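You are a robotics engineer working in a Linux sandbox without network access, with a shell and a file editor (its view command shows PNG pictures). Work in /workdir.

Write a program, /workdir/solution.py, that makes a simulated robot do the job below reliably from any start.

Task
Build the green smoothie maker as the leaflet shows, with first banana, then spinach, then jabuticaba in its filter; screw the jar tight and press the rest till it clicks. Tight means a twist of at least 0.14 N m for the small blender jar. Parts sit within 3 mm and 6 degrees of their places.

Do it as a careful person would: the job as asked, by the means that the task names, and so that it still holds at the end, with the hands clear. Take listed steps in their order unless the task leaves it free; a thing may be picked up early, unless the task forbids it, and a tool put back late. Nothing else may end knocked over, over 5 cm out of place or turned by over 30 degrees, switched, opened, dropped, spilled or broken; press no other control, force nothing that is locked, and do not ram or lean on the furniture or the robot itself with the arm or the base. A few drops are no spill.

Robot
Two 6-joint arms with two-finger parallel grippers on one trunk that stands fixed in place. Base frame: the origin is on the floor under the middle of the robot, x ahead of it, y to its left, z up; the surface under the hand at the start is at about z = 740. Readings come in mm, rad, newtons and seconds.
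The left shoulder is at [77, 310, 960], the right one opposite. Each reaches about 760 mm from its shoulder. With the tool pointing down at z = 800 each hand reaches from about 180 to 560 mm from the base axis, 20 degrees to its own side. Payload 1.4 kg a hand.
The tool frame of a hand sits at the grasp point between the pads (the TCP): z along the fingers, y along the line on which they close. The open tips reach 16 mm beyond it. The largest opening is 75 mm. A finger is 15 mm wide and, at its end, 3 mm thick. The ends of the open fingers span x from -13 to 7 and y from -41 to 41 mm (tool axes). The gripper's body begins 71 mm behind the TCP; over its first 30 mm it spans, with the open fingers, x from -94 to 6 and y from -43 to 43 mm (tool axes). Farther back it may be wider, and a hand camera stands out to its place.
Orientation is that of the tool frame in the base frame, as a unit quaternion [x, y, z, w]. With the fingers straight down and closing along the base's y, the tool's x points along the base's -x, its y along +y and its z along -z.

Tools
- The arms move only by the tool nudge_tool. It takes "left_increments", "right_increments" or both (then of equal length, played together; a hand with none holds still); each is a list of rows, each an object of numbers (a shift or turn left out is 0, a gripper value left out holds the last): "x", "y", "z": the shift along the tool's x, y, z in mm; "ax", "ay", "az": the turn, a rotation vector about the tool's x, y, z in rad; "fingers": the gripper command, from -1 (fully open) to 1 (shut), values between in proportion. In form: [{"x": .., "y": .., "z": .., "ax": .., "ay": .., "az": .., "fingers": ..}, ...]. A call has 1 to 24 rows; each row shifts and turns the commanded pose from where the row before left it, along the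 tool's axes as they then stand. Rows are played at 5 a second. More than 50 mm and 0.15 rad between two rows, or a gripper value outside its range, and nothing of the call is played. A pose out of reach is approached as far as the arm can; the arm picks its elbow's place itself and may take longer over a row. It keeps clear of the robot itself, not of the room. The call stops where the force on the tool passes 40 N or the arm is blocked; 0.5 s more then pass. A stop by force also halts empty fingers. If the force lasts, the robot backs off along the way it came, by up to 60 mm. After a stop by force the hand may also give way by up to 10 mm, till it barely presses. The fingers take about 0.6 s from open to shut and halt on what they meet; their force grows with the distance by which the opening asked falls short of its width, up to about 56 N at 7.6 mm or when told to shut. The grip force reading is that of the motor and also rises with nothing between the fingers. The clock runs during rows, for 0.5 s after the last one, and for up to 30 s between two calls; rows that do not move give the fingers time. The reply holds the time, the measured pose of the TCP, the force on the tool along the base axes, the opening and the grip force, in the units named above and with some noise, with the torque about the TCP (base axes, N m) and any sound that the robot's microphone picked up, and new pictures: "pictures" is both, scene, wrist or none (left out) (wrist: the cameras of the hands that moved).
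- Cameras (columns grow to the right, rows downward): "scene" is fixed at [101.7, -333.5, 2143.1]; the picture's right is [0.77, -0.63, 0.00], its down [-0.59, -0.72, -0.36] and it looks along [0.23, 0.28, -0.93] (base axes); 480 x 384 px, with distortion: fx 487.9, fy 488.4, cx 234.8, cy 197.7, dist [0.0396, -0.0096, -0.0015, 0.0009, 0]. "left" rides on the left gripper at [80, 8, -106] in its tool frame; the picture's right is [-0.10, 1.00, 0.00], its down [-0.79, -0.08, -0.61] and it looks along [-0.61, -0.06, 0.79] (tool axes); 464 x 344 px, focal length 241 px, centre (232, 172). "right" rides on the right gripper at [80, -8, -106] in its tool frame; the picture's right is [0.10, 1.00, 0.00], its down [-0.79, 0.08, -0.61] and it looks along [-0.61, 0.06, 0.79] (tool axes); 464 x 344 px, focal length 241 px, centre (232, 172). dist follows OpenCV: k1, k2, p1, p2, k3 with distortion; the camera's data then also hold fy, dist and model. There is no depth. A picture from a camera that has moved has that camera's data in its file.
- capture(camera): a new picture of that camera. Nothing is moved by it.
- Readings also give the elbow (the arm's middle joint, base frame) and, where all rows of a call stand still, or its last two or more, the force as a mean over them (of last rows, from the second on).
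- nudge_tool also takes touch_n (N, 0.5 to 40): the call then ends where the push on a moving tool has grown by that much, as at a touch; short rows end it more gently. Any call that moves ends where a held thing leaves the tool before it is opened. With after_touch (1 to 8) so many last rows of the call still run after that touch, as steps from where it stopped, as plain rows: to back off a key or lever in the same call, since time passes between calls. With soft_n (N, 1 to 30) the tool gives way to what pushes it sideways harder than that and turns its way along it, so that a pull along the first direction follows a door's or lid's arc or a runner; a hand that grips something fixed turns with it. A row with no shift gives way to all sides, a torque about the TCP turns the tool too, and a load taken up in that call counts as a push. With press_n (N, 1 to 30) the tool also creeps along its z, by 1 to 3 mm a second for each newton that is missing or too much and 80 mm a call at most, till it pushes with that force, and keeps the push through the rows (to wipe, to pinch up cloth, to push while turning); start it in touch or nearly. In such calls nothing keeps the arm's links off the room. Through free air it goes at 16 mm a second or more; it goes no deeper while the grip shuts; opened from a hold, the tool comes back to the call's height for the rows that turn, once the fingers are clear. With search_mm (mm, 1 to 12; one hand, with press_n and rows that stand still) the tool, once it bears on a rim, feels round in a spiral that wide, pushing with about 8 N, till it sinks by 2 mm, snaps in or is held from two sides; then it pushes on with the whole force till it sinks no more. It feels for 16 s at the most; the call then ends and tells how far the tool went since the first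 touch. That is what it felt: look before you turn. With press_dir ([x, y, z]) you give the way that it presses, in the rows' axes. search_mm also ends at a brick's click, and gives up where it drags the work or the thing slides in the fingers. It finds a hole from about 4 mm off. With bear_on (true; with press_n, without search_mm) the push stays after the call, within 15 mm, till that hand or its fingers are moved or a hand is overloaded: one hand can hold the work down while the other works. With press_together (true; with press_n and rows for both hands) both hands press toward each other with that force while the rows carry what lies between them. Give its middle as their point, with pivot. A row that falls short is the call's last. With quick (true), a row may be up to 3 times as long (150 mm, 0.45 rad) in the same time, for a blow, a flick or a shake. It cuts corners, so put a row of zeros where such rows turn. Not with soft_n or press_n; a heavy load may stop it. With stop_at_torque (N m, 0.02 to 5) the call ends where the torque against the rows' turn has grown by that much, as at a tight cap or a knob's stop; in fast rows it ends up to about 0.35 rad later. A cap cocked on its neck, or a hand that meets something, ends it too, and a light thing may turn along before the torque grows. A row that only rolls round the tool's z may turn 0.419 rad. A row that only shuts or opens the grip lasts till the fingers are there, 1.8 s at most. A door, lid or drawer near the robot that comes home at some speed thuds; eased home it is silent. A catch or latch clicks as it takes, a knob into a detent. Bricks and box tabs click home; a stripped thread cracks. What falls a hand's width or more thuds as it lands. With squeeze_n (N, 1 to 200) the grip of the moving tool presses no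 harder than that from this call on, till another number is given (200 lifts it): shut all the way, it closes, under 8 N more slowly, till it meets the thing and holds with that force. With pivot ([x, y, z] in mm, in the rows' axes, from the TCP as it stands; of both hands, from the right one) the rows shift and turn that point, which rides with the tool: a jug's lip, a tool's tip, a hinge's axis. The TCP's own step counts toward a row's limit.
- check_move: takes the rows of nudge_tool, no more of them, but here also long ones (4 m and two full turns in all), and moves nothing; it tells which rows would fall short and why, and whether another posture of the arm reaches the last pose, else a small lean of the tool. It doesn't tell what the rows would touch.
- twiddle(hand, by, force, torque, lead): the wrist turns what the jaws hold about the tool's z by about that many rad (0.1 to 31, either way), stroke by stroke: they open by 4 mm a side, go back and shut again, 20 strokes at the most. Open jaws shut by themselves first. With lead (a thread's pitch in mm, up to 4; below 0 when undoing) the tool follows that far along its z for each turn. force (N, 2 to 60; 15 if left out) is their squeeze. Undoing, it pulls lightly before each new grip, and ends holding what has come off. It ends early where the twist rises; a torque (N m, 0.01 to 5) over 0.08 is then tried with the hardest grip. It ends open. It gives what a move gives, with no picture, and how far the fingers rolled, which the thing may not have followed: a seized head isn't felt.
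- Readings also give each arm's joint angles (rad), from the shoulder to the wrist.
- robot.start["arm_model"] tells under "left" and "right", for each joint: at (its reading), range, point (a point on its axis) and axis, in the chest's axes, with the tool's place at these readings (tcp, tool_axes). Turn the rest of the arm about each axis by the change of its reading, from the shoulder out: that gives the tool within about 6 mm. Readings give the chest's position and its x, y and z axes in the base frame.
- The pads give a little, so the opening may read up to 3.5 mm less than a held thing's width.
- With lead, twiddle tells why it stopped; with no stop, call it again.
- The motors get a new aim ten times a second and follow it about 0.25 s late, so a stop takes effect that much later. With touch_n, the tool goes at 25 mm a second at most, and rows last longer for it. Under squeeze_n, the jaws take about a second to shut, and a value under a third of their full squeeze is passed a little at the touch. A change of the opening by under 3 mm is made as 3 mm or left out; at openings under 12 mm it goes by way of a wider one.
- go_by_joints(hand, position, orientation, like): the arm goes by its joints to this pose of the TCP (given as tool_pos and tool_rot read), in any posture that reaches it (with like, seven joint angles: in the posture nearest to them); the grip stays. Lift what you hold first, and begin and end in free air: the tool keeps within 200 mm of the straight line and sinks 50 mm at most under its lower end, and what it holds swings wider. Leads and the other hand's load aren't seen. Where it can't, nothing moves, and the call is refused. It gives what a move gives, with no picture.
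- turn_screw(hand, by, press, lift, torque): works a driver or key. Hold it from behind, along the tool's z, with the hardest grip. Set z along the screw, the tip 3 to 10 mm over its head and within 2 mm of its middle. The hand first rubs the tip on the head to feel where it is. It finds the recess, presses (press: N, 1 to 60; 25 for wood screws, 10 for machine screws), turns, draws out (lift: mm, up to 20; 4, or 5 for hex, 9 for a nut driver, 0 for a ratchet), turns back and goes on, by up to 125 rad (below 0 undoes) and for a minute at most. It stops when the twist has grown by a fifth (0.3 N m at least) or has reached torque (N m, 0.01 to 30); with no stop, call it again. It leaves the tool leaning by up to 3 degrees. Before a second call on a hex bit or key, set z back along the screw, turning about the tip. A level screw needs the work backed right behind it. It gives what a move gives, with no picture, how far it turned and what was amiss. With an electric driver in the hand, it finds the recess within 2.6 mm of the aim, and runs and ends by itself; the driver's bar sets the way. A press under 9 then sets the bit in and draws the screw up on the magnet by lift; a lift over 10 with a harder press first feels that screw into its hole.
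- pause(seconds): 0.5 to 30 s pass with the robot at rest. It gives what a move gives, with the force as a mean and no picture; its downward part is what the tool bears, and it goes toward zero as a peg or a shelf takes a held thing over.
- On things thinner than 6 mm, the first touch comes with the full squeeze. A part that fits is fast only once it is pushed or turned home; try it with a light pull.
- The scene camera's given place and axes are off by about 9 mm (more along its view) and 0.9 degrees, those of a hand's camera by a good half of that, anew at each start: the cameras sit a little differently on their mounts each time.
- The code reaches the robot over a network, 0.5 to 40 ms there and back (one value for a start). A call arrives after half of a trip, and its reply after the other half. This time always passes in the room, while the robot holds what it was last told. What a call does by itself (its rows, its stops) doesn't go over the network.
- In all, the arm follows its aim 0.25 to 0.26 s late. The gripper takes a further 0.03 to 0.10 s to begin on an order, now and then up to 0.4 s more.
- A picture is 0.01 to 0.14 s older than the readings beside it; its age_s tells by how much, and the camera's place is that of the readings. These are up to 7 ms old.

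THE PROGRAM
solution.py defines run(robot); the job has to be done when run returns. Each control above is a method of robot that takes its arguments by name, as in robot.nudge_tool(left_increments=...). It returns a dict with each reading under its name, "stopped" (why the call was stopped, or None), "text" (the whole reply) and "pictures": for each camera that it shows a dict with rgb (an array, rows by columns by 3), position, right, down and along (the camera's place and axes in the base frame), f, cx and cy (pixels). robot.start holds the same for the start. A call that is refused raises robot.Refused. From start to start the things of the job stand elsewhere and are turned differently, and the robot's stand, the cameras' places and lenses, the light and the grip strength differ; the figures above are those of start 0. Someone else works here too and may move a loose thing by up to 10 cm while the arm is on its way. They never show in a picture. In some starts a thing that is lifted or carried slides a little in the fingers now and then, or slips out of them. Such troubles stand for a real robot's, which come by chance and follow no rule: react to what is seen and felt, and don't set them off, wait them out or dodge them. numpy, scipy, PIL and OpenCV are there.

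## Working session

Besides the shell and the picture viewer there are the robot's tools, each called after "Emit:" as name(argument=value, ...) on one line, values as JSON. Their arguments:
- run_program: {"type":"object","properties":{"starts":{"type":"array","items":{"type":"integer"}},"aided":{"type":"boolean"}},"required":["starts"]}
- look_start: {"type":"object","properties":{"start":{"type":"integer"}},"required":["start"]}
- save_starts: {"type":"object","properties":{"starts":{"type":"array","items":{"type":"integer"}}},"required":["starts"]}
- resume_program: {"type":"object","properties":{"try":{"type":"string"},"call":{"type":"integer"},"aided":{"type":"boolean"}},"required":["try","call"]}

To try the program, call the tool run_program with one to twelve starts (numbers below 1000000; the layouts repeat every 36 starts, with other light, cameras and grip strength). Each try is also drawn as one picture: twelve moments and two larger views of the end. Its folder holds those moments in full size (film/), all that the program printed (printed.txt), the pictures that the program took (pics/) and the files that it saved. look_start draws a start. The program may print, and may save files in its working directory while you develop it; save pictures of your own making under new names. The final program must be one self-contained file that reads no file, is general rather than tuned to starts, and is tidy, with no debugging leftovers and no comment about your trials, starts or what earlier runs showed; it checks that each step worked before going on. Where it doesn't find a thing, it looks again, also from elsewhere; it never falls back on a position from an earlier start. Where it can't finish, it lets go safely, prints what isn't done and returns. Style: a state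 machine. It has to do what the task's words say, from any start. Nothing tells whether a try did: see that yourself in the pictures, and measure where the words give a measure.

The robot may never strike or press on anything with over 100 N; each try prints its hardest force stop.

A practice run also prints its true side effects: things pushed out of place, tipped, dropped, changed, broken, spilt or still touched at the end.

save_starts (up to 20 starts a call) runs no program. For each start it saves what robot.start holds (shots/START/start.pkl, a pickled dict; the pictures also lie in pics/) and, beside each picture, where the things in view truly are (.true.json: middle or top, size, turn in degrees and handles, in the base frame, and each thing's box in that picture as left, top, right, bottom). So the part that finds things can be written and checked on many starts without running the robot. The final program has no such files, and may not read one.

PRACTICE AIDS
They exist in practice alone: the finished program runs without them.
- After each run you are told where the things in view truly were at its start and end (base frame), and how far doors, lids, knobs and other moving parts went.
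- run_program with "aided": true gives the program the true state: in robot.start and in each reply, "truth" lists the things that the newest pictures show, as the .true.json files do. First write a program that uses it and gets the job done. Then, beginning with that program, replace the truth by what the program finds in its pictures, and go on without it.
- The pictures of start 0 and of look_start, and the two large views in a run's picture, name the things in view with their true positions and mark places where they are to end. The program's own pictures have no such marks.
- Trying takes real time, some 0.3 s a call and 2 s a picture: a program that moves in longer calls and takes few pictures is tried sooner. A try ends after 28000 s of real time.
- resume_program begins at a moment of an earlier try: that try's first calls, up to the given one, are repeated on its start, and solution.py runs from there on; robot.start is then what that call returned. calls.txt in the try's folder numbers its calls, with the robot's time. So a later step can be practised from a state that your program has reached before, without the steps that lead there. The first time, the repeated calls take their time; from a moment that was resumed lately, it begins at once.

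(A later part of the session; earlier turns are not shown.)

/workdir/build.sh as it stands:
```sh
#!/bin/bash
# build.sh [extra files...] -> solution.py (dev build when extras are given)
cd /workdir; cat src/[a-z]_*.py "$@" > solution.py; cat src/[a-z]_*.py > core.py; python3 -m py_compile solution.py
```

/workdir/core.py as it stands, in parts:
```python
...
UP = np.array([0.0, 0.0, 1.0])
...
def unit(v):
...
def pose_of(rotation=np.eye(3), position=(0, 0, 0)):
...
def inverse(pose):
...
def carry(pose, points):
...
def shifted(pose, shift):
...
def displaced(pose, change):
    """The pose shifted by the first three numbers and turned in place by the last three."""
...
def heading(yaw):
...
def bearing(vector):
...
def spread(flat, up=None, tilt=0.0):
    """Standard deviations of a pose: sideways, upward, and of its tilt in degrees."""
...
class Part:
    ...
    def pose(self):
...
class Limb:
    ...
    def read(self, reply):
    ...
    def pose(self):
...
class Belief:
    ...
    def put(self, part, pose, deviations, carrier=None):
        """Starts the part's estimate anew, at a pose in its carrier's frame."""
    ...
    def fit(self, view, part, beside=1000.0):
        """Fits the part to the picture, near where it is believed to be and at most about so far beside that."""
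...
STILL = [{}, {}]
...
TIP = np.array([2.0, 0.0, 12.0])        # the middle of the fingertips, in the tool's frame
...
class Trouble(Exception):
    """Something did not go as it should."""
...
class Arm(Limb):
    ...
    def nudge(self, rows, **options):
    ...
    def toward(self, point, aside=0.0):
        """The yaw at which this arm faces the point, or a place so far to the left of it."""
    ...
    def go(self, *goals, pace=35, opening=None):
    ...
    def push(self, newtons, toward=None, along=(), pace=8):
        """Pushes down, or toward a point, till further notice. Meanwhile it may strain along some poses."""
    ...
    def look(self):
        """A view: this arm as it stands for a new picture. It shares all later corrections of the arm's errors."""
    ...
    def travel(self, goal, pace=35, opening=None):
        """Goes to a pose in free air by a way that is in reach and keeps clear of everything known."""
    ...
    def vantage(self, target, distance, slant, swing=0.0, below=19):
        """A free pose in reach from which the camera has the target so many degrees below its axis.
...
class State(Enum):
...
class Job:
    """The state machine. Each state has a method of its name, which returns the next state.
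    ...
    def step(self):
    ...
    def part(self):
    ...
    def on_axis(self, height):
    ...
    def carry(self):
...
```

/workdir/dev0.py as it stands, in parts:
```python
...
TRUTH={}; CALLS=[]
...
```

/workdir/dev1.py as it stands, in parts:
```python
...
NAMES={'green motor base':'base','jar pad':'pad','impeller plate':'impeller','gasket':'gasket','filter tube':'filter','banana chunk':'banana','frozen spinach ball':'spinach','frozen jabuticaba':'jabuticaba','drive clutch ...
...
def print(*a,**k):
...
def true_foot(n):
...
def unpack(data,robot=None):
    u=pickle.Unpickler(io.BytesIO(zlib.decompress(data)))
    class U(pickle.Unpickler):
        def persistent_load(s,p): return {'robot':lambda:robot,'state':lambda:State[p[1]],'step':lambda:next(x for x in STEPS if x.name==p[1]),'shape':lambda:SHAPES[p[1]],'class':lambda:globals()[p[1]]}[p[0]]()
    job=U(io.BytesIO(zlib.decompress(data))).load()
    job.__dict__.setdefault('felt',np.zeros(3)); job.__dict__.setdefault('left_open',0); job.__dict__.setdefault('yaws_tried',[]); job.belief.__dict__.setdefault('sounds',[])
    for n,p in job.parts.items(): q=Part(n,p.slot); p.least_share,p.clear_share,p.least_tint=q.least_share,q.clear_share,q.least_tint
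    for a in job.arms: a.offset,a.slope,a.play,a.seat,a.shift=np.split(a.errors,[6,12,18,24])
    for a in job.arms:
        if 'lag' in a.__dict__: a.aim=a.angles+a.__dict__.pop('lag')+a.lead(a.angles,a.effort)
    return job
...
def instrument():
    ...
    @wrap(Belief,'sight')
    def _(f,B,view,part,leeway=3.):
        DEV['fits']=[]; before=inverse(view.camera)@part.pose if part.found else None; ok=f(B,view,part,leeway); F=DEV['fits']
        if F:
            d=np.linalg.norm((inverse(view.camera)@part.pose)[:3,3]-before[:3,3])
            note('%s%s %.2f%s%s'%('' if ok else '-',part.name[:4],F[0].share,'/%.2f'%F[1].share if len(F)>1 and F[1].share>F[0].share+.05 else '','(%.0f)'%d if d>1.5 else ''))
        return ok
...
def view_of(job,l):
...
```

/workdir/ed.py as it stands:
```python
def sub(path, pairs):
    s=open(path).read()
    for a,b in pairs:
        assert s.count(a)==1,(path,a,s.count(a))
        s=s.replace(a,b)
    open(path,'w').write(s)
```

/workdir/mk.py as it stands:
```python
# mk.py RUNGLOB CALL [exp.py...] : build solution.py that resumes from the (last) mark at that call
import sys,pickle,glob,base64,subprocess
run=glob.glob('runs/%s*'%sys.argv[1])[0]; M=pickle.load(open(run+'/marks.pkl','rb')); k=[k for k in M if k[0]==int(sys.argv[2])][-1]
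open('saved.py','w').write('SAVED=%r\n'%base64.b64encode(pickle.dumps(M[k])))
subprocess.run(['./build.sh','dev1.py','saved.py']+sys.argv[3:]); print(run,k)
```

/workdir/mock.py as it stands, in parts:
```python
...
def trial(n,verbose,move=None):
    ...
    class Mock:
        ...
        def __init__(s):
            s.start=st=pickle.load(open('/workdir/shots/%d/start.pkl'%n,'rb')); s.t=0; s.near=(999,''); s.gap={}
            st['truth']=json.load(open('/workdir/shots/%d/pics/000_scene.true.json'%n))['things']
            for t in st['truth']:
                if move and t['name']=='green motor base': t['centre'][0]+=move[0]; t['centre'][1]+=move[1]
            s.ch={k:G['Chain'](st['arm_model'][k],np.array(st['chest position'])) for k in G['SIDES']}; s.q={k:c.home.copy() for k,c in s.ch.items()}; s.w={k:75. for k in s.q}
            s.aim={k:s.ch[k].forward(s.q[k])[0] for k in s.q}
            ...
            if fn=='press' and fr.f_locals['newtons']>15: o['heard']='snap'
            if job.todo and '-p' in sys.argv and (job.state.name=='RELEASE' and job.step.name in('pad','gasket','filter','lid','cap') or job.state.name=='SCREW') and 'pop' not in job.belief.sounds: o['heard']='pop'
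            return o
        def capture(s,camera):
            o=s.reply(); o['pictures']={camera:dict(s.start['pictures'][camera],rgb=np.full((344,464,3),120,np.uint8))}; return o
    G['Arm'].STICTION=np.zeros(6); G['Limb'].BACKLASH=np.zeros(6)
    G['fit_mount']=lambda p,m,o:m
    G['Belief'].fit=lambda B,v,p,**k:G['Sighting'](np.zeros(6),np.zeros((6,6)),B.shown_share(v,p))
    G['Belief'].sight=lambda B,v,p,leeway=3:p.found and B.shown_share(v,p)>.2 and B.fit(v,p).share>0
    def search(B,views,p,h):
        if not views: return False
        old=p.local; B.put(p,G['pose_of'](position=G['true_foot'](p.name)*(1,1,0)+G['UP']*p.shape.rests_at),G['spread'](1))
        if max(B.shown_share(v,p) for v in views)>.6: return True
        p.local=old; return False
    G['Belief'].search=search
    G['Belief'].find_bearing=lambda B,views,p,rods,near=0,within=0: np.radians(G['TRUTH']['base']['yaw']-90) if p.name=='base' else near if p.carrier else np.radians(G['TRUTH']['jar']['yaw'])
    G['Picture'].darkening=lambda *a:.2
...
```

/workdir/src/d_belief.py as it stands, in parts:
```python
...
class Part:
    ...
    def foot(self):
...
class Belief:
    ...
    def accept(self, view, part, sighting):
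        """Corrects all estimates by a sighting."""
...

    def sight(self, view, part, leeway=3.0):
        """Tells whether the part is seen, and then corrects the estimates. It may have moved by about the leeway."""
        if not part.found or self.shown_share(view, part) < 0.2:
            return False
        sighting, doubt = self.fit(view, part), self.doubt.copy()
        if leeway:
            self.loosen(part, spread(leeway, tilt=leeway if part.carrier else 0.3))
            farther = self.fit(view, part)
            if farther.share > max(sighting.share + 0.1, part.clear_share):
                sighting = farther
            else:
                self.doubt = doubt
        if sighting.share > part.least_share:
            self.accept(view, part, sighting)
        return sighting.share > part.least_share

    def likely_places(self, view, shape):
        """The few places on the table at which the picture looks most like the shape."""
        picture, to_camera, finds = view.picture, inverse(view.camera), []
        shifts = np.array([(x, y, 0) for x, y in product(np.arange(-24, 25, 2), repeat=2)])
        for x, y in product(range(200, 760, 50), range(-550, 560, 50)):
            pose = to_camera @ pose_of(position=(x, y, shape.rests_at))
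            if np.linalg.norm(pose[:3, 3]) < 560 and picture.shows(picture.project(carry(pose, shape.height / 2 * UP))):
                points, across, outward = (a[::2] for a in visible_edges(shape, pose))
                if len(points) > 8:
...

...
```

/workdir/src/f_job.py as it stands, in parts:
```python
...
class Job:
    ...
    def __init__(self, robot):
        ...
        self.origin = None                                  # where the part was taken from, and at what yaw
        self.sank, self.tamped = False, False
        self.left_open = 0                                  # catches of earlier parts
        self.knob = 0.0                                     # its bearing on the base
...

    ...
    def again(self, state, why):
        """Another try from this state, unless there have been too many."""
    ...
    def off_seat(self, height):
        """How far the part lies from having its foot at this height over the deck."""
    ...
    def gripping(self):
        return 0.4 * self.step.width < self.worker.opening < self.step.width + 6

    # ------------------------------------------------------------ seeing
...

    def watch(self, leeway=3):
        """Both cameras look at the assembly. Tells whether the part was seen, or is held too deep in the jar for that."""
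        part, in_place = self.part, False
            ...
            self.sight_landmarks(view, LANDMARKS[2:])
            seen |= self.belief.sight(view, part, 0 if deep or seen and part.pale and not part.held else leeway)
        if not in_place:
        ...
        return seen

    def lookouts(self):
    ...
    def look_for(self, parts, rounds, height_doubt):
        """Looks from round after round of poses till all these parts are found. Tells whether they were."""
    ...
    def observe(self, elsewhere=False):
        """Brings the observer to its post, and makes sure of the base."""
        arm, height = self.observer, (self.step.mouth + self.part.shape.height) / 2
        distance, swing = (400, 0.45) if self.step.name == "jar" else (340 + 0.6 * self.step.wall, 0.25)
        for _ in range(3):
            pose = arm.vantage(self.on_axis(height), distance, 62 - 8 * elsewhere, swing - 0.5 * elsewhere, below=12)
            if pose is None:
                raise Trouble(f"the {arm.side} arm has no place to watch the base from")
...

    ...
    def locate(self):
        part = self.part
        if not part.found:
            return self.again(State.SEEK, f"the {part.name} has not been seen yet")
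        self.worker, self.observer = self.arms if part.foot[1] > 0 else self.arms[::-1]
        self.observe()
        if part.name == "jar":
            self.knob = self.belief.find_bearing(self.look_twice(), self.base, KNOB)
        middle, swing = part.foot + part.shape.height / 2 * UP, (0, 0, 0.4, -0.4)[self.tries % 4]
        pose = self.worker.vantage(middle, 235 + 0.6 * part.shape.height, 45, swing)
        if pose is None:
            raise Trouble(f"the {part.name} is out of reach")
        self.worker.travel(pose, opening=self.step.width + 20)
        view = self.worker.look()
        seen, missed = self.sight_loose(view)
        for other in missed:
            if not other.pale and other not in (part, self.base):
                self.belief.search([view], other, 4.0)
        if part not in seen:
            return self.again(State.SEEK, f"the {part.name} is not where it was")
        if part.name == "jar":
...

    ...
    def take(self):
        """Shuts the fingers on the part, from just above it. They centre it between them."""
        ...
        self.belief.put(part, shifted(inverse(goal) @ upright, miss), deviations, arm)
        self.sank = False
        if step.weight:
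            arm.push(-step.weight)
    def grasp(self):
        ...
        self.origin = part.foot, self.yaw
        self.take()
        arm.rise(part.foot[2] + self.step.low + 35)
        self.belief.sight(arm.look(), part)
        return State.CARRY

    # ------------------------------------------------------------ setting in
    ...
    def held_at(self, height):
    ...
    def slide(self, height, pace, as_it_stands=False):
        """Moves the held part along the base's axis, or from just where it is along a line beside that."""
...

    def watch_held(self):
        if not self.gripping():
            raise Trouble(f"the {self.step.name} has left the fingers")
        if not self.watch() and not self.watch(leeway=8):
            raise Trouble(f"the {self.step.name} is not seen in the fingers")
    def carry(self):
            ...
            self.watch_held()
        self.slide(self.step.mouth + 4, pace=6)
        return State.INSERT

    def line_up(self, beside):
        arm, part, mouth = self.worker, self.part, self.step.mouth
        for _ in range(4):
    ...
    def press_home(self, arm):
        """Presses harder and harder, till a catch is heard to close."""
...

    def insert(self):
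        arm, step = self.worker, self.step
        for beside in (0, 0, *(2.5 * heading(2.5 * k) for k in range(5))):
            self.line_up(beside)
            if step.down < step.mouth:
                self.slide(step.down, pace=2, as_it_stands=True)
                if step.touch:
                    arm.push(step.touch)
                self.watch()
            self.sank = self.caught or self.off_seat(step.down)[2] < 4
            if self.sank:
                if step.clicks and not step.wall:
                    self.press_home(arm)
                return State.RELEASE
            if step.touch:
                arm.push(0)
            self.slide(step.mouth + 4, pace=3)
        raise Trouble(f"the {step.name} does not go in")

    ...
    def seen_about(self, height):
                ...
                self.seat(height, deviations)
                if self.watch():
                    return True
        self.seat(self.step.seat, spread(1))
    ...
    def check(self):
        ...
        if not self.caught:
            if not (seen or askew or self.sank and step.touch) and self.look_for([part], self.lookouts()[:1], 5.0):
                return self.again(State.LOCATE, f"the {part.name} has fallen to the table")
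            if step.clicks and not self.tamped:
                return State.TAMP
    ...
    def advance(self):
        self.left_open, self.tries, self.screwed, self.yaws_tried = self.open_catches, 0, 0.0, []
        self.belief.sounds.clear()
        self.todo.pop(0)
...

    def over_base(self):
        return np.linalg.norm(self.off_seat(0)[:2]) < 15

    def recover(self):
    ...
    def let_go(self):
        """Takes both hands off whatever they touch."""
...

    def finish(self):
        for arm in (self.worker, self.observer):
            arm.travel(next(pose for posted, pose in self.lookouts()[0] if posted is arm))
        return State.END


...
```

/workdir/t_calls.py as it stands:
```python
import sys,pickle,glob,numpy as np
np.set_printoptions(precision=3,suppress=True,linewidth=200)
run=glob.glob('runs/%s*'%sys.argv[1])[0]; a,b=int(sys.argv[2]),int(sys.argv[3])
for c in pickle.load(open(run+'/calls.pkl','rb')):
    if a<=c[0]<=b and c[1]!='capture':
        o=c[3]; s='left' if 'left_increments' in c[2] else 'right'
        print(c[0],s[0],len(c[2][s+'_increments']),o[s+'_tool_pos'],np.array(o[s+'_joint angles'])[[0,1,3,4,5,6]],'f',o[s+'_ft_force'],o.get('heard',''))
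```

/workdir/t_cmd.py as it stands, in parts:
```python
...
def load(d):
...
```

```bash
cd /workdir && for s in 388 386; do echo "-- $s"; awk '/^== INSERT jar/{on=1} /^== CHECK jar/{exit} on' runs/056_start$s/log.txt | grep -E "jar est|^==" | awk '/^==/{printf "\n%s %s: ", $2, $4; next} {gsub(/[\[\]]/," "); if ($5<51) printf "(%.0f,%.0f,%.0f t%s) ", $3-$10, $4-$11, $5-$12, $15}' | grep INSERT | cut -c1-200; done; python3 t_calls.py 056_start388 352 366
```

```text
-- 388
INSERT #353: (1,-1,46 t1) (1,-1,46 t1) (7,-1,48 t2) (1,-5,48 t2) (1,1,45 t2) (-1,-1,50 t2) (5,-3,49 t1) (2,1,47 t1) (4,-3,48 t2) 
INSERT #455: (2,-2,48 t1) (6,0,48 t2) (8,-1,48 t2) (-0,-0,45 t2) (-2,-5,49 t3) (-2,-3,48 t2) (8,3,48 t0) (3,-4,52 t1) 
INSERT #589: (2,-2,47 t2) (2,-1,46 t2) (6,-1,48 t2) (1,2,41 t1) 
-- 386
INSERT #345: (-2,1,45 t3) (-2,5,48 t3) (-1,7,49 t2) (-4,3,49 t1) (-7,7,49 t2) (-3,3,48 t2) (-7,8,49 t2) (-6,5,49 t3) 
INSERT #477: (-5,8,49 t3) (-7,7,49 t2) (-2,7,48 t3) (-9,8,48 t1) (-9,7,50 t0) (-6,3,51 t1) (-5,6,49 t1) (-7,12,50 t1) (-7,10,49 t2) (-8,7,49 t2) 
INSERT #649: (-10,7,49 t3) (-8,6,49 t1) (-4,8,49 t0) (-10,11,49 t1) (-6,5,49 t1) (-6,13,49 t1) (-8,7,49 t2) 
INSERT #827: (-4,6,49 t2) (-6,6,50 t2) (-1,3,47 t2) (-8,9,49 t2) (-6,3,50 t2) (-5,10,49 t1) (-8,7,49 t1) 
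INSERT #956: (-7,7,49 t1) (-6,8,49 t1) (-2,7,49 t2) (-5,1,44 t7) (-5,1,48 t0) (-6,10,49 t1) (-9,6,49 t2) 
INSERT #1122: (-7,8,49 t1) (-7,7,49 t1) (-4,8,51 t1) (-4,8,49 t1) (-10,9,49 t0) (-6,6,49 t1) (-7,11,49 t1) (-9,8,49 t0) 
INSERT #1241: (-4,4,49 t1) (-9,7,49 t1) 
INSERT #1356: (-3,5,49 t2) (-5,6,49 t0) (-3,7,49 t2) (-8,7,49 t1) (-3,1,42 t2) 
353 r 9 [553.6, 63.5, 1035.8] [0.737 0.684 1.018 0.415 1.986 0.112] f [1.4, 2.0, -1.3] 
356 r 6 [553.3, 63.5, 1032.1] [0.738 0.682 1.037 0.4   1.986 0.112] f [2.3, 1.5, -1.8] 
359 r 14 [553.0, 63.2, 1022.3] [0.738 0.668 1.105 0.335 1.986 0.112] f [0.3, 2.3, 1.1] 
362 r 13 [553.2, 64.9, 1031.6] [0.74  0.688 1.03  0.403 1.988 0.112] f [-1.6, -0.7, -2.7] 
365 r 18 [551.9, 65.3, 1022.0] [0.742 0.672 1.1   0.34  1.99  0.113] f [-4.5, -3.2, -1.9] 
```

```bash
cd /workdir && for d in runs/051_* runs/056_*; do echo -n "${d#runs/}: "; awk '/^== CARRY jar/{on=1} /^== (RELEASE|RECOVER) jar/{if(on)exit} on' $d/log.txt | awk '/l: .*jar/{n=split($0,a,"jar "); sh=substr(a[n],1,4)} /jar est/{gsub(/[\[\]]/," "); if (k++<5) printf "(%.0f,%.0f,%.0f %s) ", $10,$11,$12,sh}'; echo; done
```

```text
051_start16: (0,-0,-1 0.34) (-1,-0,-1 0.37) (-2,1,-1 0.37) (-1,1,-1 0.29) (-1,1,-0 0.21) 
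051_start17: (8,1,3 0.36) (3,-0,2 0.30) (2,-0,1 0.30) (1,-0,0 0.34) (1,1,0 0.39) 
051_start18: (-1,4,-0 0.36) (-1,2,0 0.40) (-1,2,0 0.33) (3,5,4 0.36) (0,2,2 0.43) 
051_start19: (5,-3,2 0.34) (4,-2,2 0.29) (4,-2,0 0.33) (4,-2,1 0.39) (3,-2,-0 0.43) 
051_start20: (1,0,-0 0.37) (0,1,-1 0.36) (0,0,-1 0.40) (0,0,-1 0.40) (-0,1,-1 0.45) 
051_start21: (0,-1,0 0.26) (-2,1,-1 0.31) (-2,1,-1 0.37) (-4,2,0 0.31) (-3,2,0 0.33) 
051_start22: (4,-1,-0 0.35) (1,-2,-0 0.37) (1,-1,-1 0.34) (0,-1,-1 0.37) (1,-0,-1 0.28) 
051_start23: (1,-2,3 0.42) (1,-2,2 0.34) (2,-2,2 0.35) (1,-3,2 0.33) (1,-2,2 0.31) 
056_start384: (1,-0,1 0.42) (2,-1,1 0.41) (-1,-1,-1 0.39) (-0,-1,-0 0.35) (-0,-1,0 0.34) 
056_start385: (2,-1,0 0.27) (1,-0,1 0.29) (2,-1,0 0.28) (1,-3,-2 0.34) (3,-3,-3 0.33) 
056_start386: (4,-2,1 0.29) (5,-2,2 0.35) (3,-3,2 0.26) (3,-3,2 0.27) (4,-3,2 0.30) 
056_start387: 
056_start388: (0,-1,-2 0.27) (-2,0,-1 0.30) (-2,1,-2 0.30) (-1,0,-1 0.30) (-1,0,-1 0.23) 
056_start389: (1,-2,2 0.30) (5,-3,2 0.32) (5,-4,1 0.41) (4,-4,1 0.44) (4,-5,1 0.39) 
056_start390: (-1,2,-0 0.31) (-1,0,-1 0.32) (-1,0,-0 0.34) (-2,1,-1 0.39) (-0,0,-0 0.36) 
056_start391: (2,-1,-0 0.34) (8,-1,1 0.33) (4,-2,0 0.30) (4,-3,0 0.36) (4,-3,0 0.35) 
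056_start392: (4,-6,-0 0.38) (3,-5,-0 0.35) (4,-5,-0 0.36) (3,-5,-1 0.37) (2,-4,-1 0.42) 
056_start393: (-0,-1,-1 0.34) (-1,-1,-1 0.38) (-2,-1,-2 0.41) (-2,0,-1 0.40) (-3,-1,-2 0.44) 
056_start394: 
056_start395: (2,-0,-1 0.33) (6,-2,1 0.29) (4,-3,0 0.28) (3,-2,-1 0.29) (2,-2,-2 0.34) 
```

```bash
cd /workdir && python3 t_calls.py 056_start394 356 364 | cut -c1-130; python3 t_calls.py 056_start387 80 83 | cut -c1-130;  python3 t_calls.py 056_start391 93 96 | cut -c1-130; cat t_rows.py; python3 t_rows.py 056_start394 362 | head; grep -hE "^ look.*\(([5-9]|[1-9][0-9])\)" runs/056_start*/log.txt | wc -l
```

```text
356 r 3 [548.0, -200.1, 897.0] [0.246 0.401 1.883 0.009 1.717 0.045] f [0.2, 0.8, 0.9] 
357 r 7 [550.6, -198.3, 900.7] [0.25  0.4   1.878 0.002 1.719 0.054] f [-0.3, -1.0, -2.4] 
358 r 9 [554.5, -198.2, 940.8] [0.246 0.346 1.798 0.115 1.716 0.058] f [-0.3, 0.5, -2.5] 
359 r 1 [554.6, -198.2, 940.8] [0.246 0.346 1.798 0.115 1.716 0.058] f [1.0, 0.5, -3.1] 
362 r 24 [560.8, -196.8, 1021.2] [0.244 0.272 1.609 0.312 1.714 0.054] f [-0.9, -0.5, -1.6] 
363 r 3 [560.8, -196.3, 1020.8] [0.246 0.272 1.611 0.312 1.714 0.056] f [-0.3, 1.0, 0.1] 
80 l 4 [442.2, 307.7, 764.3] [-0.017  0.485  2.246 -0.131  1.599  0.075] f [-0.4, 0.2, 0.1] 
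81 l 3 [441.9, 308.3, 764.1] [-0.017  0.485  2.251 -0.14   1.6    0.075] f [0.0, -0.1, 0.1] 
82 l 8 [442.3, 309.2, 800.4] [-0.017  0.37   2.224 -0.002  1.606  0.075] f [0.0, 0.3, 0.8] 
83 l 4 [442.2, 308.3, 800.1] [-0.016  0.37   2.224 -0.003  1.604  0.073] f [-0.1, 0.3, 0.0] 
93 l 5 [466.7, 320.7, 772.2] [-0.065  0.504  2.206 -0.182  1.552  0.059] f [-0.1, -0.7, 0.6] 
94 l 3 [467.2, 321.2, 771.8] [-0.065  0.504  2.213 -0.199  1.553  0.058] f [0.1, -0.5, 1.9] 
95 l 9 [468.8, 321.1, 808.2] [-0.065  0.396  2.185 -0.072  1.553  0.056] f [2.4, -0.2, -1.7] 
96 l 4 [468.4, 319.8, 808.3] [-0.063  0.396  2.183 -0.068  1.553  0.058] f [1.8, -0.2, -2.5] 
import sys,pickle,glob,numpy as np
np.set_printoptions(precision=3,suppress=True,linewidth=200)
run=glob.glob('runs/%s*'%sys.argv[1])[0]; want=[int(a) for a in sys.argv[2:]]
for c in pickle.load(open(run+'/calls.pkl','rb')):
    if c[0] in want and c[1]!='capture':
        o=c[3]; s='left' if 'left_increments' in c[2] else 'right'; R=c[2][s+'_increments']
        print(c[0],s[0],len(R),np.array([sum(r.get(k,0) for r in R) for k in ('x','y','z','ax','ay','az')]),np.array(o[s+'_joint angles'])[[0,1,3,4,5,6]],o[s+'_ft_force'],o[s+'_wrist_torque'],o['stopped'] and o['stopped'][:60])
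362 r 24 [-141.516  257.556  -22.411   -0.572   -0.019   -0.445] [0.244 0.272 1.609 0.312 1.714 0.054] [-0.9, -0.5, -1.6] [0.04, -0.09, -0.01] stopped in row 4 (right hand): the held thing left the tool;
83
```

```bash
cd /workdir && cat > t_slide.py <<'E'
# in-hand pose of the held part over the looks of each carry: largest change from the first
import sys,pickle,glob,numpy as np
exec(open('core.py').read()+open('dev1.py').read())
P=__builtins__.print
for run in sorted(glob.glob('runs/%s*'%sys.argv[1])):
    L=pickle.load(open(run+'/looks.pkl','rb')); out={}; first=None
    for l in L:
        J=unpack(l['job'])
        if J.todo and J.part.held and J.state in (State.CARRY,State.INSERT):
            n=J.step.name; p=J.part; g=carry(p.local,J.step.low*UP)
            if first is None or first[0]!=n: first=(n,g,p.local[:3,2])
            d=(np.linalg.norm(g-first[1]),np.degrees(np.arccos(min(1,p.local[:3,2]@first[2])))); out[n]=np.maximum(out.get(n,0),d)
        else: first=None
    P(run[-3:],' '.join('%s %.0f/%.0f'%(n[:4],*v) for n,v in out.items() if v[0]>2.5 or v[1]>3.5),flush=True)
E
python3 t_slide.py 056
```

```text
384 clut 3/1 spin 3/0
385 jar 4/1
386 jar 12/6 filt 5/1 bana 4/2
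387 coll 3/5
388 clut 4/3 jar 9/5
389 jar 5/1
390 clut 3/2 bana 4/3 spin 4/1
391 clut 3/2 coll 3/4 jar 6/2 spin 4/1 jabu 4/1
392 clut 3/1 jar 6/1
393 clut 3/2
394 
395 clut 3/1 jar 4/0 bana 3/2
```

```bash
cd /workdir && cat > t_slide.py <<'E'
# in-hand height of the held part, from the worker's own pictures
import sys,pickle,glob,numpy as np
exec(open('core.py').read()+open('dev1.py').read())
P=__builtins__.print
for g in sys.argv[1:]:
  for run in sorted(glob.glob('runs/%s*'%g)):
    L=pickle.load(open(run+'/looks.pkl','rb')); out=[]; first=None
    for l in L:
        J=unpack(l['job'])
        if not (J.todo and J.part.held): first=None; continue
        if l['side']!=J.worker.side or (first is not None and len(out[-1][1])>=5): continue
        p=J.part; B=J.belief; v=view_of(J,l)
        if first is None: first=p.local.copy(); out.append((p.name,[]))
        B.put(p,first.copy(),np.r_[2,.7,3,np.radians([1.5,4,1])],J.worker); s=B.fit(v,p)
        if s.share<.25: continue
        loc=J.worker.mount@displaced(inverse(v.camera)@p.pose,s.change); out[-1][1].append(-carry(inverse(loc),TIP)[2])
    P(run[-3:],' '.join('%s %s'%(n[:4],','.join('%.0f'%(x-v[0]) for x in v[1:])) for n,v in out if v and np.ptp(v)>1.5),flush=True)
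E
(python3 t_slide.py 056_start38 & python3 t_slide.py 056_start39; wait) | sort
```

```text
384 clut 1,2,2,2 jar 0,-2,1,0 spin -3,-3
385 clut 1,2,3,3 filt 0,0,11,0 jabu -0,-1,-2,0
386 clut 1,1,2,3 coll -2,-2,-2,-2 jar -1,-1,-2,-1 filt -3,-3,-4,-4
387 clut 1,2,1
388 jar 1,1,2,2 filt 0,0,3,5
389 clut 1,2,2,2 coll -4,0,-2,0
390 coll 1,-5,1,1 jar -0,2,3,2 filt -1,0,3,-1 bana -0,0,3,-0 spin 0,-3,-1,-1
391 coll -2,-2,-2,-2 jar 2,1,0,-1 filt 0,0,10,10 spin -3,-3,-4,-4 jabu -4,-4,-4
392 clut 1,1,2,1 filt 0,0,7,7
393 clut 2,2,2 jar 0,-0,2,3 bana -2,-2,-2,-2
394 clut 1,3,2,3 impe -0,1,1,0
395 clut 2,3,3,4 filt 0,-0,8,10 spin 0,-2,-1,-0
```

```bash
cd /workdir && cat > t_post.py <<'E'
import sys,pickle,json,numpy as np
exec(open('core.py').read()+open('dev1.py').read())
P=__builtins__.print
class R: pass
res={}
for n in range(0,36,2):
    r=R(); r.start=pickle.load(open('shots/%d/start.pkl'%n,'rb')); job=Job(r)
    for t in json.load(open('shots/%d/pics/000_scene.true.json'%n))['things']:
        if t['name'] in NAMES:
            TRUTH[NAMES[t['name']]]=t; p=job.parts[NAMES[t['name']]]; job.belief.put(p,pose_of(position=true_foot(p.name)*(1,1,0)+UP*p.shape.rests_at),spread(1))
    for arm,h in ((job.arms[0],102),(job.arms[1],20)):
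      for dist,slant,sw in ((400,62,.45),(400,62,0),(340,62,0),(340,62,-.2),(400,62,.8),(360,62,.95),(360,62,1.1),(360,54,.7)):
        target=job.on_axis(h); pose=arm.vantage(target,dist,slant,sw,below=12)
        if pose is None: v=(np.nan,)*3
        else:
            w=target-(pose@arm.mount)[:3,3]; v=(abs(bearing(w)-arm.toward(target))*np.sign(sw+.01),np.linalg.norm(w),np.degrees(np.arccos(-unit(w)[2])))
        res.setdefault((arm.side,dist,slant,sw),[]).append(v)
for k,v in res.items(): v=np.array(v); P(k,'swing %.2f..%.2f dist %.0f..%.0f slant %.0f..%.0f none %d'%(*np.c_[np.nanmin(v,0),np.nanmax(v,0)].ravel(),np.isnan(v[:,0]).sum()))
E
python3 t_post.py
```

```text
('left', 400, 62, 0.45) swing 0.45..0.45 dist 400..400 slant 62..62 none 0
('left', 400, 62, 0) swing 0.00..0.00 dist 400..400 slant 62..62 none 0
('left', 340, 62, 0) swing 0.00..0.00 dist 340..340 slant 62..62 none 0
('left', 340, 62, -0.2) swing -0.20..-0.20 dist 340..340 slant 62..62 none 0
('left', 400, 62, 0.8) swing 0.80..0.80 dist 400..400 slant 78..78 none 0
('left', 360, 62, 0.95) swing 0.95..0.95 dist 330..330 slant 78..86 none 0
('left', 360, 62, 1.1) swing 0.60..0.60 dist 360..360 slant 62..62 none 0
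('left', 360, 54, 0.7) swing 0.70..0.70 dist 360..360 slant 62..70 none 0
('right', 400, 62, 0.45) swing 0.45..0.45 dist 400..400 slant 62..62 none 0
('right', 400, 62, 0) swing 0.00..0.00 dist 400..400 slant 62..62 none 0
('right', 340, 62, 0) swing 0.00..0.00 dist 340..340 slant 62..62 none 0
('right', 340, 62, -0.2) swing -0.20..-0.20 dist 340..340 slant 62..62 none 0
('right', 400, 62, 0.8) swing 0.80..0.80 dist 400..400 slant 62..70 none 0
('right', 360, 62, 0.95) swing 0.45..0.95 dist 330..360 slant 62..70 none 0
('right', 360, 62, 1.1) swing 0.60..0.60 dist 360..360 slant 62..62 none 0
('right', 360, 54, 0.7) swing 0.70..0.70 dist 360..360 slant 54..62 none 0
```

```bash
cd /workdir && grep -h -A2 "^== CHECK \(pad\|impeller\|gasket\|filter\)" runs/056_start*/log.txt runs/051_start*/log.txt | grep look | grep -oE " -?(pad|impe|gask|filt) [0-9.]+(/[0-9.]+)?" | awk '{n=$1; sub(/^-/,"",n); split($2,a,"/"); v=a[length(a)]; s[n]=s[n] " " v} END{for(k in s) print k, s[k]}' | cut -c1-260; grep -c WRONG runs/056_start*/log.txt | tr '\n' ' '; python3 - <<'E'
import pickle,numpy as np
s=pickle.load(open('/workdir/shots/0/start.pkl','rb')); print(s['arm_model']['left']['range'])
E
```

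```text
pad  0.87 0.75 0.86 0.72 0.88 0.63 0.36 0.31 0.76 0.69 0.81 0.69 0.84 0.77 0.34 0.27 0.29 0.24 0.31 0.23 0.31 0.22 0.30 0.22 0.81 0.68 0.82 0.73 0.88 0.74 0.88 0.74 0.85 0.70 0.81 0.70 0.84 0.68 0.83 0.76 0.85 0.72 0.73 0.69 0.84 0.69 0.84 0.74
impe  0.64 0.58 0.69 0.71 0.77 0.56 0.60 0.53 0.77 0.55 0.61 0.57 0.74 0.61 0.57 0.56 0.75 0.51 0.75 0.64 0.67 0.55 0.66 0.61 0.66 0.63 0.69 0.70 0.84 0.64 0.68 0.61 0.60 0.60 0.68 0.62 0.66 0.66
gask  0.82 0.82 0.84 0.75 0.88 0.72 0.76 0.70 0.82 0.72 0.79 0.80 0.81 0.73 0.75 0.80 0.86 0.67 0.84 0.73 0.71 0.71 0.84 0.75 0.86 0.67 0.78 0.75 0.81 0.79 0.71 0.77 0.74 0.64 0.71 0.67 0.75 0.68
filt  0.47 0.38 0.48 0.48 0.41 0.46 0.38 0.33 0.42 0.48 0.46 0.33 0.40 0.45 0.43 0.38 0.35 0.48 0.43 0.40 0.39 0.44 0.35 0.34 0.46 0.32 0.46 0.47 0.40 0.36 0.41 0.34 0.41 0.36 0.45 0.40
runs/056_start384/log.txt:0 runs/056_start385/log.txt:0 runs/056_start386/log.txt:0 runs/056_start387/log.txt:0 runs/056_start388/log.txt:0 runs/056_start389/log.txt:0 runs/056_start390/log.txt:0 runs/056_start391/log.txt:0 runs/056_start392/log.txt:1 runs/056_start393/log.txt:0 runs/056_start394/log.txt:0 runs/056_start395/log.txt:0 [[-2.58309, 3.01942], [-1.53589, 2.05949], [0.0, 0.0], [0.03491, 3.05433], [-1.53589, 1.53589], [0.03491, 3.10669], [-2.05949, 2.05949]]
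```

```bash
cd /workdir && grep -n -B1 -A3 WRONG runs/056_start392/log.txt | cut -c1-200; awk '/^== LOCATE cap/{on=1} /^== GRASP cap/{exit} on' runs/056_start392/log.txt | cut -c1-120 | head -30; for s in 390 391; do grep -B3 -A2 "force on the tool\|by force" runs/056_start$s/log.txt | cut -c1-170 | head -12; done
```

```text
22-  search jar 8 True err [-1.2 1.4 0.5] 
23:  search cap 8 True err [175. 584.2  0.5] WRONG
24-  search impeller 8 True err [-2.  4.8 0. ] 
25-  base [-1 3 -1] clut [-3 5 0] pad [-3 5 1] coll [-3 5 0] impe [-2 5 0] gask [-3 5 0] jar [-1 1 1] filt [-1 0 1] bana [-1 1 0] spin [-1 1 0] jabu [-1 1 0] lid [-2 4 -1] cap [175 584  0]
26-== LOCATE clutch #28 t42 try0
== LOCATE cap #855 t1326 try0
 look251 #856 r: base 0.65 coll 0.55
 look252 #859 l: -cap 0.16
locate: the cap is not where it was
== SEEK cap #859 t1333 try1
 look253 #862 l:
 look254 #865 l: base 0.58(3)
 look255 #868 l:
 look256 #871 l:
  search cap 4 False
 look257 #874 l:
 look258 #877 l: base 0.65(5)
 look259 #880 l: base 0.65
 look260 #883 l: base 0.71
 look261 #886 r:
 look262 #889 r:
 look263 #892 r: base 0.67
 look264 #895 r: base 0.72(4)
  search cap 12 True err [16.5 -5.6 -8.1] 
== LOCATE cap #895 t1380 try1
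 look265 #898 l: base 0.61 coll 0.70
 look266 #901 r: cap 0.35/0.68(11)
  collar est [-0.3 -0.3 7.7] tilt 0.5 | err [-1.4 -0.1 -0.3] true tilt 0 yaw -117
  settle [1.7 0.9 3.6] -> [0.3 0.2 0.1] 1
  press 12 l
  #193 t311 l f [3.3 -1.8 0.1] w 41.6 gf 0.0 | heard: snap stopped in row 9 (left hand): the force on the tool passed its limit at 40 N (the readings are from after the s
  press 17 l
== CHECK collar #197 t318 try0
  collar est [0.2 -0.3 7.6] tilt 0.5 | err [0.2 -0.3 -0.4] true tilt 0 yaw -127
  settle [-0.8 -1.2 -1.3] -> [-0.6 0.1 0. ] 2
  press 12 l
  #190 t274 l f [0.5 0. 0. ] w 41.7 gf 0.1 | stopped in row 10 (left hand): the force on the tool passed its limit at 40 N (the readings are from after the stop); the com
  press 17 l
  press 22 l
```

```bash
cd /workdir && python3 - <<'E'
from ed import sub
sub('src/f_job.py',[
("        self.sank, self.tamped = False, False\n","        self.sank, self.tamped, self.slipped = False, False, False\n"),
("        return 0.4 * self.step.width < self.worker.opening < self.step.width + 6\n",
 "        width = self.step.width\n        return max(0.4 * width, width - 9) < self.worker.opening < width + 6\n"),
# watching
('''    def watch(self, leeway=3):
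''','''    def watch(self, leeway=3, margin=0.0):
'''),
("seen and part.pale and not part.held else leeway)","seen and part.pale and not part.held else leeway, margin)"),
('''        """Brings the observer to its post, and makes sure of the base."""
        arm, height = self.observer, (self.step.mouth + self.part.shape.height) / 2
        distance, swing = (400, 0.45) if self.step.name == "jar" else (340 + 0.6 * self.step.wall, 0.25)
        for _ in range(3):
            pose = arm.vantage(self.on_axis(height), distance, 62 - 8 * elsewhere, swing - 0.5 * elsewhere, below=12)
''','''        """Brings the observer to its post, or to one farther round, and makes sure of the base."""
        arm, height = self.observer, (self.step.mouth + self.part.shape.height) / 2
        distance, swing = (400, 0.15) if self.step.name == "jar" else (340 + 0.6 * self.step.wall, 0.25)
        for _ in range(3):
            pose = arm.vantage(self.on_axis(height), distance, 62, 0.72 if elsewhere else swing, below=12)
'''),
("        self.sank = False\n        if step.weight:","        self.sank, self.slipped = False, False\n        if step.weight:"),
('''    def watch_held(self):
        if not self.gripping():
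            raise Trouble(f"the {self.step.name} has left the fingers")
''','''    def feel_held(self):
        if not self.gripping():
            raise Trouble(f"the {self.step.name} has left the fingers")

    def watch_held(self):
        self.feel_held()
'''),
('''        part = self.part
        self.observe()
        self.worker.travel(self.held_at(self.hover), pace=25)
        self.watch_held()
        if part.name == "jar":
''','''        """The jar's own hand does not see the base past it, so the observer watches it from both posts."""
        part, is_jar = self.part, self.step.name == "jar"
        self.observe(elsewhere=is_jar)
        self.feel_held()
        self.worker.travel(self.held_at(self.hover), pace=25)
        self.watch_held()
        if is_jar:
'''),
('''        self.slide(self.step.mouth + 4, pace=6)
        return State.INSERT
''','''        self.slide(self.step.mouth + 4, pace=6)
        if is_jar:
            self.watch_held()
        return State.INSERT
'''),
('''    def insert(self):
        arm, step = self.worker, self.step
        for beside in (0, 0, *(2.5 * heading(2.5 * k) for k in range(5))):
            self.line_up(beside)
            if step.down < step.mouth:
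                self.slide(step.down, pace=2, as_it_stands=True)
                if step.touch:
                    arm.push(step.touch)
                self.watch()
            self.sank = self.caught or self.off_seat(step.down)[2] < 4
            if self.sank:
                if step.clicks and not step.wall:
                    self.press_home(arm)
                return State.RELEASE
            if step.touch:
                arm.push(0)
            self.slide(step.mouth + 4, pace=3)
''','''    def sinks(self, newtons):
        """Whether the part goes down to where it is let go, under so much of a push."""
        if newtons:
            self.worker.push(newtons)
        self.watch()
        return self.caught or self.off_seat(self.step.down)[2] < 4

    def insert(self):
        arm, step = self.worker, self.step
        for attempt, beside in enumerate((0, 0, *(2.5 * heading(2.5 * k) for k in range(5)))):
            if attempt or step.name == "jar":
                self.observe(elsewhere=attempt % 2)
            self.line_up(beside)
            if step.down < step.mouth:
                self.slide(step.down, pace=2, as_it_stands=True)
            self.sank = step.down == step.mouth or self.sinks(step.touch) or step.weight > 0 and self.sinks(2)
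            if self.sank:
                if step.clicks and not step.wall:
                    self.press_home(arm)
                return State.RELEASE
            if arm.effort[2] < 0:
                arm.push(-step.weight)
            self.slide(step.mouth + 4, pace=3)
'''),
("                if self.watch():\n                    return True","                if self.watch(margin=0.08 * self.slipped):\n                    return True"),
('''            if not (seen or askew or self.sank and step.touch) and self.look_for([part], self.lookouts()[:1], 5.0):
                return self.again(State.LOCATE, f"the {part.name} has fallen to the table")
''','''            if not (seen or askew or self.sank and step.touch):
                if self.look_for([part], self.lookouts()[:1], 5.0):
                    return self.again(State.LOCATE, f"the {part.name} has fallen to the table")
                if self.slipped:
                    return self.again(State.SEEK, f"the {part.name} has not fallen into its place")
'''),
('''        self.take()
        self.slide(self.hover, pace=5)
''','''        self.take()
        if self.caught:
            return State.RELEASE
        self.slide(self.hover, pace=5)
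'''),
('''    def over_base(self):
        return np.linalg.norm(self.off_seat(0)[:2]) < 15
''','''    def over_base(self):
        return np.linalg.norm(self.off_seat(0)[:2]) < 30
'''),
('''        part = self.part
        if part.held and self.gripping() and not self.caught:
            self.worker.push(-self.step.weight)
            if self.over_base():
                self.slide(self.hover, pace=6)
            return State.PUT_BACK if self.tries % 3 == 0 else State.CARRY
        if part.held and self.over_base():
            return State.RELEASE
        if part.held:
            self.belief.put(part, pose_of(position=(*part.foot[:2], part.shape.rests_at)), spread(30, 5))
        self.let_go()
        if part.carrier is self.base:
            self.observe()
            return State.SCREW if self.screwed else State.CHECK
        return State.LOCATE
''','''        part = self.part
        if part.held:
            self.worker.nudge(2 * STILL)
            self.slipped = not self.gripping()
            if not (self.slipped or self.caught):
                self.worker.push(-self.step.weight)
                if self.over_base():
                    self.slide(self.hover, pace=6)
                return State.PUT_BACK if self.tries % 3 == 0 else State.CARRY
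            if self.over_base():
                return State.RELEASE
            self.belief.put(part, pose_of(position=(*part.foot[:2], part.shape.rests_at)), spread(30, 5))
        self.let_go()
        if part.carrier is self.base:
            self.observe()
            return State.SCREW if self.screwed else State.CHECK
        self.withdraw()
        return State.SEEK if self.slipped else State.LOCATE
'''),
('''    def finish(self):
        for arm in (self.worker, self.observer):
            arm.travel(next(pose for posted, pose in self.lookouts()[0] if posted is arm))
        return State.END
''','''    def withdraw(self):
        for arm in (self.worker, self.observer):
            arm.travel(next(pose for posted, pose in self.lookouts()[0] if posted is arm))

    def finish(self):
        self.withdraw()
        return State.END
'''),
("self.screwed, self.yaws_tried = self.open_catches, 0, 0.0, []","self.screwed, self.yaws_tried = self.open_catches, 0, 0.0, []\n        self.slipped = False"),
])
sub('src/d_belief.py',[
("    def sight(self, view, part, leeway=3.0):","    def sight(self, view, part, leeway=3.0, margin=0.0):"),
('''        if sighting.share > part.least_share:
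            self.accept(view, part, sighting)
        return sighting.share > part.least_share
''','''        seen = sighting.share > part.least_share + margin
        if seen:
            self.accept(view, part, sighting)
        return seen
'''),
("product(range(200, 760, 50), range","product(range(200, 710, 50), range"),
])
sub('dev1.py',[("def _(f,B,view,part,leeway=3.):","def _(f,B,view,part,*a):"),("ok=f(B,view,part,leeway);","ok=f(B,view,part,*a);"),("job.__dict__.setdefault('left_open',0);","job.__dict__.setdefault('left_open',0); job.__dict__.setdefault('slipped',False);")])
sub('mock.py',[("lambda B,v,p,leeway=3:","lambda B,v,p,*a:")])
E
cat > x_slip.py <<'E'
STOP_AT='LOCATE collar'
import dataclasses
STEPS=tuple(dataclasses.replace(s,squeeze=26,low=0.5) if s.name=='pad' else s for s in STEPS)
E
./build.sh dev1.py && (python3 mock.py 16 & python3 mock.py 22; wait) 2>&1 | cut -c1-250 | tail; python3 mk.py 056_start387 71 x_slip.py
```

```text
22 [569.  63.] 28 28 30 32 30 62/0.31 54 56/0.50 24 24 46 52 | t805 calls 626 looks 231 arms 143 CARRY pad {}
16 [539. -20.] 30 30 32 34 32 52/0.44 40 44 24 24 48 48 | t801 calls 631 looks 231 arms 143 CARRY pad {}
runs/056_start387 (71, 'GRASP pad')
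```

Emit:
resume_program(try="056_start387", call=71, aided=true)

```text
start 387: the program ran to its end; ended at 235 s after 76 calls; force stops 0; side effects: none; picture: runs/057_start387/film.png
truly, at the start (base frame, mm): green motor base middle [569.0, 26.0, 793.0], turned -76.0 degrees; jar pad middle [443.0, 342.0, 758.0], turned -88.0 degrees; impeller plate middle [336.0, 313.0, 759.0], turned -88.0 degrees; gasket middle [449.0, 207.0, 757.0], turned -88.0 degrees; filter tube middle [462.0, -367.0, 817.0], turned -95.0 degrees; banana chunk middle [351.0, -188.0, 768.0], turned -95.0 degrees; frozen spinach ball middle [345.0, -273.0, 764.0], turned -95.0 degrees; frozen jabuticaba middle [338.0, -357.0, 763.0], turned -95.0 degrees; drive clutch middle [335.0, 177.0, 756.0], turned -88.0 degrees; jar collar middle [551.0, 346.0, 769.0], turned -88.0 degrees; small blender jar middle [552.0, -248.0, 823.0], turned -95.0 degrees; black jar lid middle [557.0, 212.0, 761.0], turned -88.0 degrees; filler cap middle [557.0, -375.0, 762.0], turned -95.0 degrees; grey draining board middle [446.0, 272.0, 747.0], turned -88.0 degrees; beige fruit board middle [449.0, -281.0, 746.0], turned -95.0 degrees
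truly, at the end (base frame, mm): green motor base middle [569.0, 26.0, 793.0], turned -76.0 degrees; jar pad middle [573.0, 28.0, 835.0], turned -134.0 degrees; impeller plate middle [336.0, 313.0, 759.0], turned -88.0 degrees; gasket middle [449.0, 207.0, 757.0], turned -88.0 degrees; filter tube middle [462.0, -367.0, 817.0], turned -95.0 degrees; banana chunk middle [351.0, -188.0, 768.0], turned -95.0 degrees; frozen spinach ball middle [345.0, -273.0, 764.0], turned -95.0 degrees; frozen jabuticaba middle [338.0, -357.0, 763.0], turned -95.0 degrees; drive clutch middle [573.0, 27.0, 841.0], turned -92.0 degrees; jar collar middle [551.0, 346.0, 769.0], turned -88.0 degrees; small blender jar middle [552.0, -248.0, 823.0], turned -95.0 degrees; black jar lid middle [557.0, 212.0, 761.0], turned -88.0 degrees; filler cap middle [557.0, -375.0, 762.0], turned -95.0 degrees; beige fruit board middle [449.0, -281.0, 746.0], turned -95.0 degrees; grey draining board middle [446.0, 272.0, 747.0], turned -88.0 degrees; blender leaflet middle [809.0, 209.0, 873.0], turned -90.0 degrees
```

```bash
cd /workdir; grep -v final runs/057_start387/log.txt | cut -c1-170 | head -70
```

```text
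== GRASP pad #71 t134 try0
  grip swing 0.00 pitch 34 aside -34 place swing 0.00
  pad est [445.5 344.7 755.4] tilt 0.1 | err [2.5 2.7 0.4] true tilt 0 yaw -88 (old)
 look0 #74 l: pad 0.66
 look1 #76 l: pad 0.61
 look2 #78 l: pad 0.61
  settle [-3.5 -1.7 -1.1] -> [0.9 -0.1 0.5] 2
  #81 t147 l {'squeeze_n': 26} f [0.2 -0.9 0.5] w 30.1 gf 22.8 | 
  #82 t149 l f [-3.4 -0.1 -1.2] w 20.7 gf 0.0 | stopped in row 7 (left hand): the held thing left the tool; the commanded pose is now the measured one
grasp: the left arm fell short: stopped in row 7 (left hand): the held thing left the tool; the commanded pose is now the measured one
== RECOVER pad #82 t149 try1
== SEEK pad #88 t160 try1
 look3 #91 l: gask 0.58(2) base 0.61 coll 0.83 lid 0.67 impe 0.35
  search pad 1 True err [2.8 2.7 -0.3] 
== LOCATE pad #91 t164 try1
 look4 #94 r: base 0.82
 look5 #97 l: pad 0.67 gask 0.56 coll 0.79 lid 0.67
== GRASP pad #97 t171 try1
  grip swing 0.25 pitch 34 aside -34 place swing 0.00
  pad est [440.7 341.6 754.9] tilt 0.1 | err [2.7 2.6 -0.1] true tilt 0 yaw -87
 look6 #100 l: pad 0.65
 look7 #102 l: pad 0.65
 look8 #104 l: pad 0.60
  settle [-0.7 0.7 1.3] -> [-0.1 -0.6 1.1] 1
  #106 t183 l {'squeeze_n': 26} f [-1.5 -0.2 -0.1] w 29.9 gf 24.5 | 
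 look9 #109 l: pad 0.70
  in hand [4.9 33.3 17.9] axis [-32.  -0.2 -47.5]
  pad est [439.4 340. 788.1] tilt 0.3 | err [1.4 2. 1.1] true tilt 1 yaw -89
== CARRY pad #109 t186 try1
 look10 #110 r: base 0.84
 look11 #114 r: base 0.56 pad 0.74
 look12 #115 l: base 0.54(2) pad 0.65
  pad est [0.2 1.5 39.3] tilt 0.8 | err [0.1 -0.5 0.3] true tilt 1 yaw -135
== INSERT pad #116 t196 try1
 look13 #117 r: base 0.45 pad 0.81
 look14 #118 l: base 0.47 pad 0.69
  pad est [2.7 0.9 25.1] tilt 0.4 | err [0.6 -0.1 0.1] true tilt 1 yaw -135
  settle [2. 2.1 6. ] -> [0.4 -0.7 -3.3] 10
 look15 #129 r: base 0.41 pad 0.74
 look16 #130 l: base 0.50 pad 0.60
  pad est [0. -1.7 15.8] tilt 0.2 | err [-0.1 -0.7 -0.2] true tilt 1 yaw -135
  settle [0.8 -1.5 -3.2] -> [-0.7 0.7 -1.2] 11
 look17 #142 r: base 0.37 pad 0.75
 look18 #143 l: base 0.47 pad 0.67
  pad est [0.  0.7 17.8] tilt 0.1 | err [-0.1 -0.3 -0.2] true tilt 1 yaw -135
== RELEASE pad #143 t231 try1
== CHECK pad #145 t235 try1
 look19 #146 r: base 0.61 pad 0.84
 look20 #147 l: base 0.57 pad 0.68
  pad est [1.2 0.6 -0.1] tilt 0.4 | err [1.1 -0.4 -0.1] true tilt 0 yaw -134
== ADVANCE pad #147 t235 try1
== LOCATE collar #147 t235 try0
Not done: collar, impeller, gasket, jar, filter, banana, spinach, jabuticaba, lid, cap.
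END t235 calls 147 looks 21 real 126 cpu 8
```

```bash
cd /workdir && cat > x_slip2.py <<'E'
def experiment(job):
    arm=job.worker
    for _ in range(3): job.robot.pause(seconds=2); print('wait',arm.opening)
    try:
        for k in range(12):
            arm.go(shifted(arm.pose,10*UP),pace=5); print('z',job.part.foot[2]-748,arm.opening)
    except Trouble as t: print(t, 'z',job.part.foot-748*UP, 'yaw',np.degrees(job.yaw))
    for k in range(3): job.observer.look(); arm.look(); print(TRUTH['jar']['centre'],TRUTH['jar']['tilt'],TRUTH['jar']['yaw']); job.robot.pause(seconds=.5)
E
python3 mk.py 056_start394 360 x_slip2.py
```

```text
runs/056_start394 (360, 'CARRY jar')
```

Emit:
resume_program(try="056_start394", call=360, aided=true)

```text
start 394: the program ran to its end; ended at 534 s after 13 calls; force stops 0; side effects: none; picture: runs/058_start394/film.png
truly, at the start (base frame, mm): green motor base middle [533.0, 48.0, 793.0], turned -56.0 degrees; jar pad middle [446.0, 394.0, 758.0], turned -92.0 degrees; impeller plate middle [337.0, 374.0, 759.0], turned -92.0 degrees; gasket middle [441.0, 260.0, 757.0], turned -92.0 degrees; filter tube middle [460.0, -383.0, 817.0], turned -96.0 degrees; banana chunk middle [353.0, -201.0, 768.0], turned -96.0 degrees; frozen spinach ball middle [344.0, -286.0, 764.0], turned -96.0 degrees; frozen jabuticaba middle [336.0, -370.0, 763.0], turned -96.0 degrees; drive clutch middle [325.0, 239.0, 756.0], turned -92.0 degrees; jar collar middle [554.0, 390.0, 769.0], turned -92.0 degrees; small blender jar middle [552.0, -266.0, 823.0], turned -96.0 degrees; black jar lid middle [548.0, 255.0, 761.0], turned -92.0 degrees; filler cap middle [554.0, -393.0, 762.0], turned -96.0 degrees; beige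 fruit board middle [449.0, -296.0, 746.0], turned -96.0 degrees; grey draining board middle [443.0, 325.0, 747.0], turned -92.0 degrees
truly, at the end (base frame, mm): green motor base middle [533.0, 48.0, 793.0], turned -56.0 degrees; impeller plate middle [537.0, 51.0, 865.0], turned -135.0 degrees; gasket middle [537.0, 51.0, 860.0], turned -112.0 degrees; filter tube middle [460.0, -383.0, 817.0], turned -96.0 degrees; banana chunk middle [353.0, -201.0, 768.0], turned -96.0 degrees; frozen spinach ball middle [344.0, -286.0, 764.0], turned -96.0 degrees; frozen jabuticaba middle [336.0, -370.0, 763.0], turned -96.0 degrees; jar collar middle [537.0, 50.0, 859.0], turned -128.0 degrees; small blender jar middle [639.0, -235.0, 781.0], turned -149.0 degrees; black jar lid middle [548.0, 255.0, 761.0], turned -92.0 degrees; filler cap middle [554.0, -393.0, 762.0], turned -96.0 degrees; beige fruit board middle [449.0, -296.0, 746.0], turned -96.0 degrees; grey draining board middle [443.0, 325.0, 747.0], turned -92.0 degrees; wash basket middle [962.0, -180.0, 790.0], turned -90.0 degrees
```

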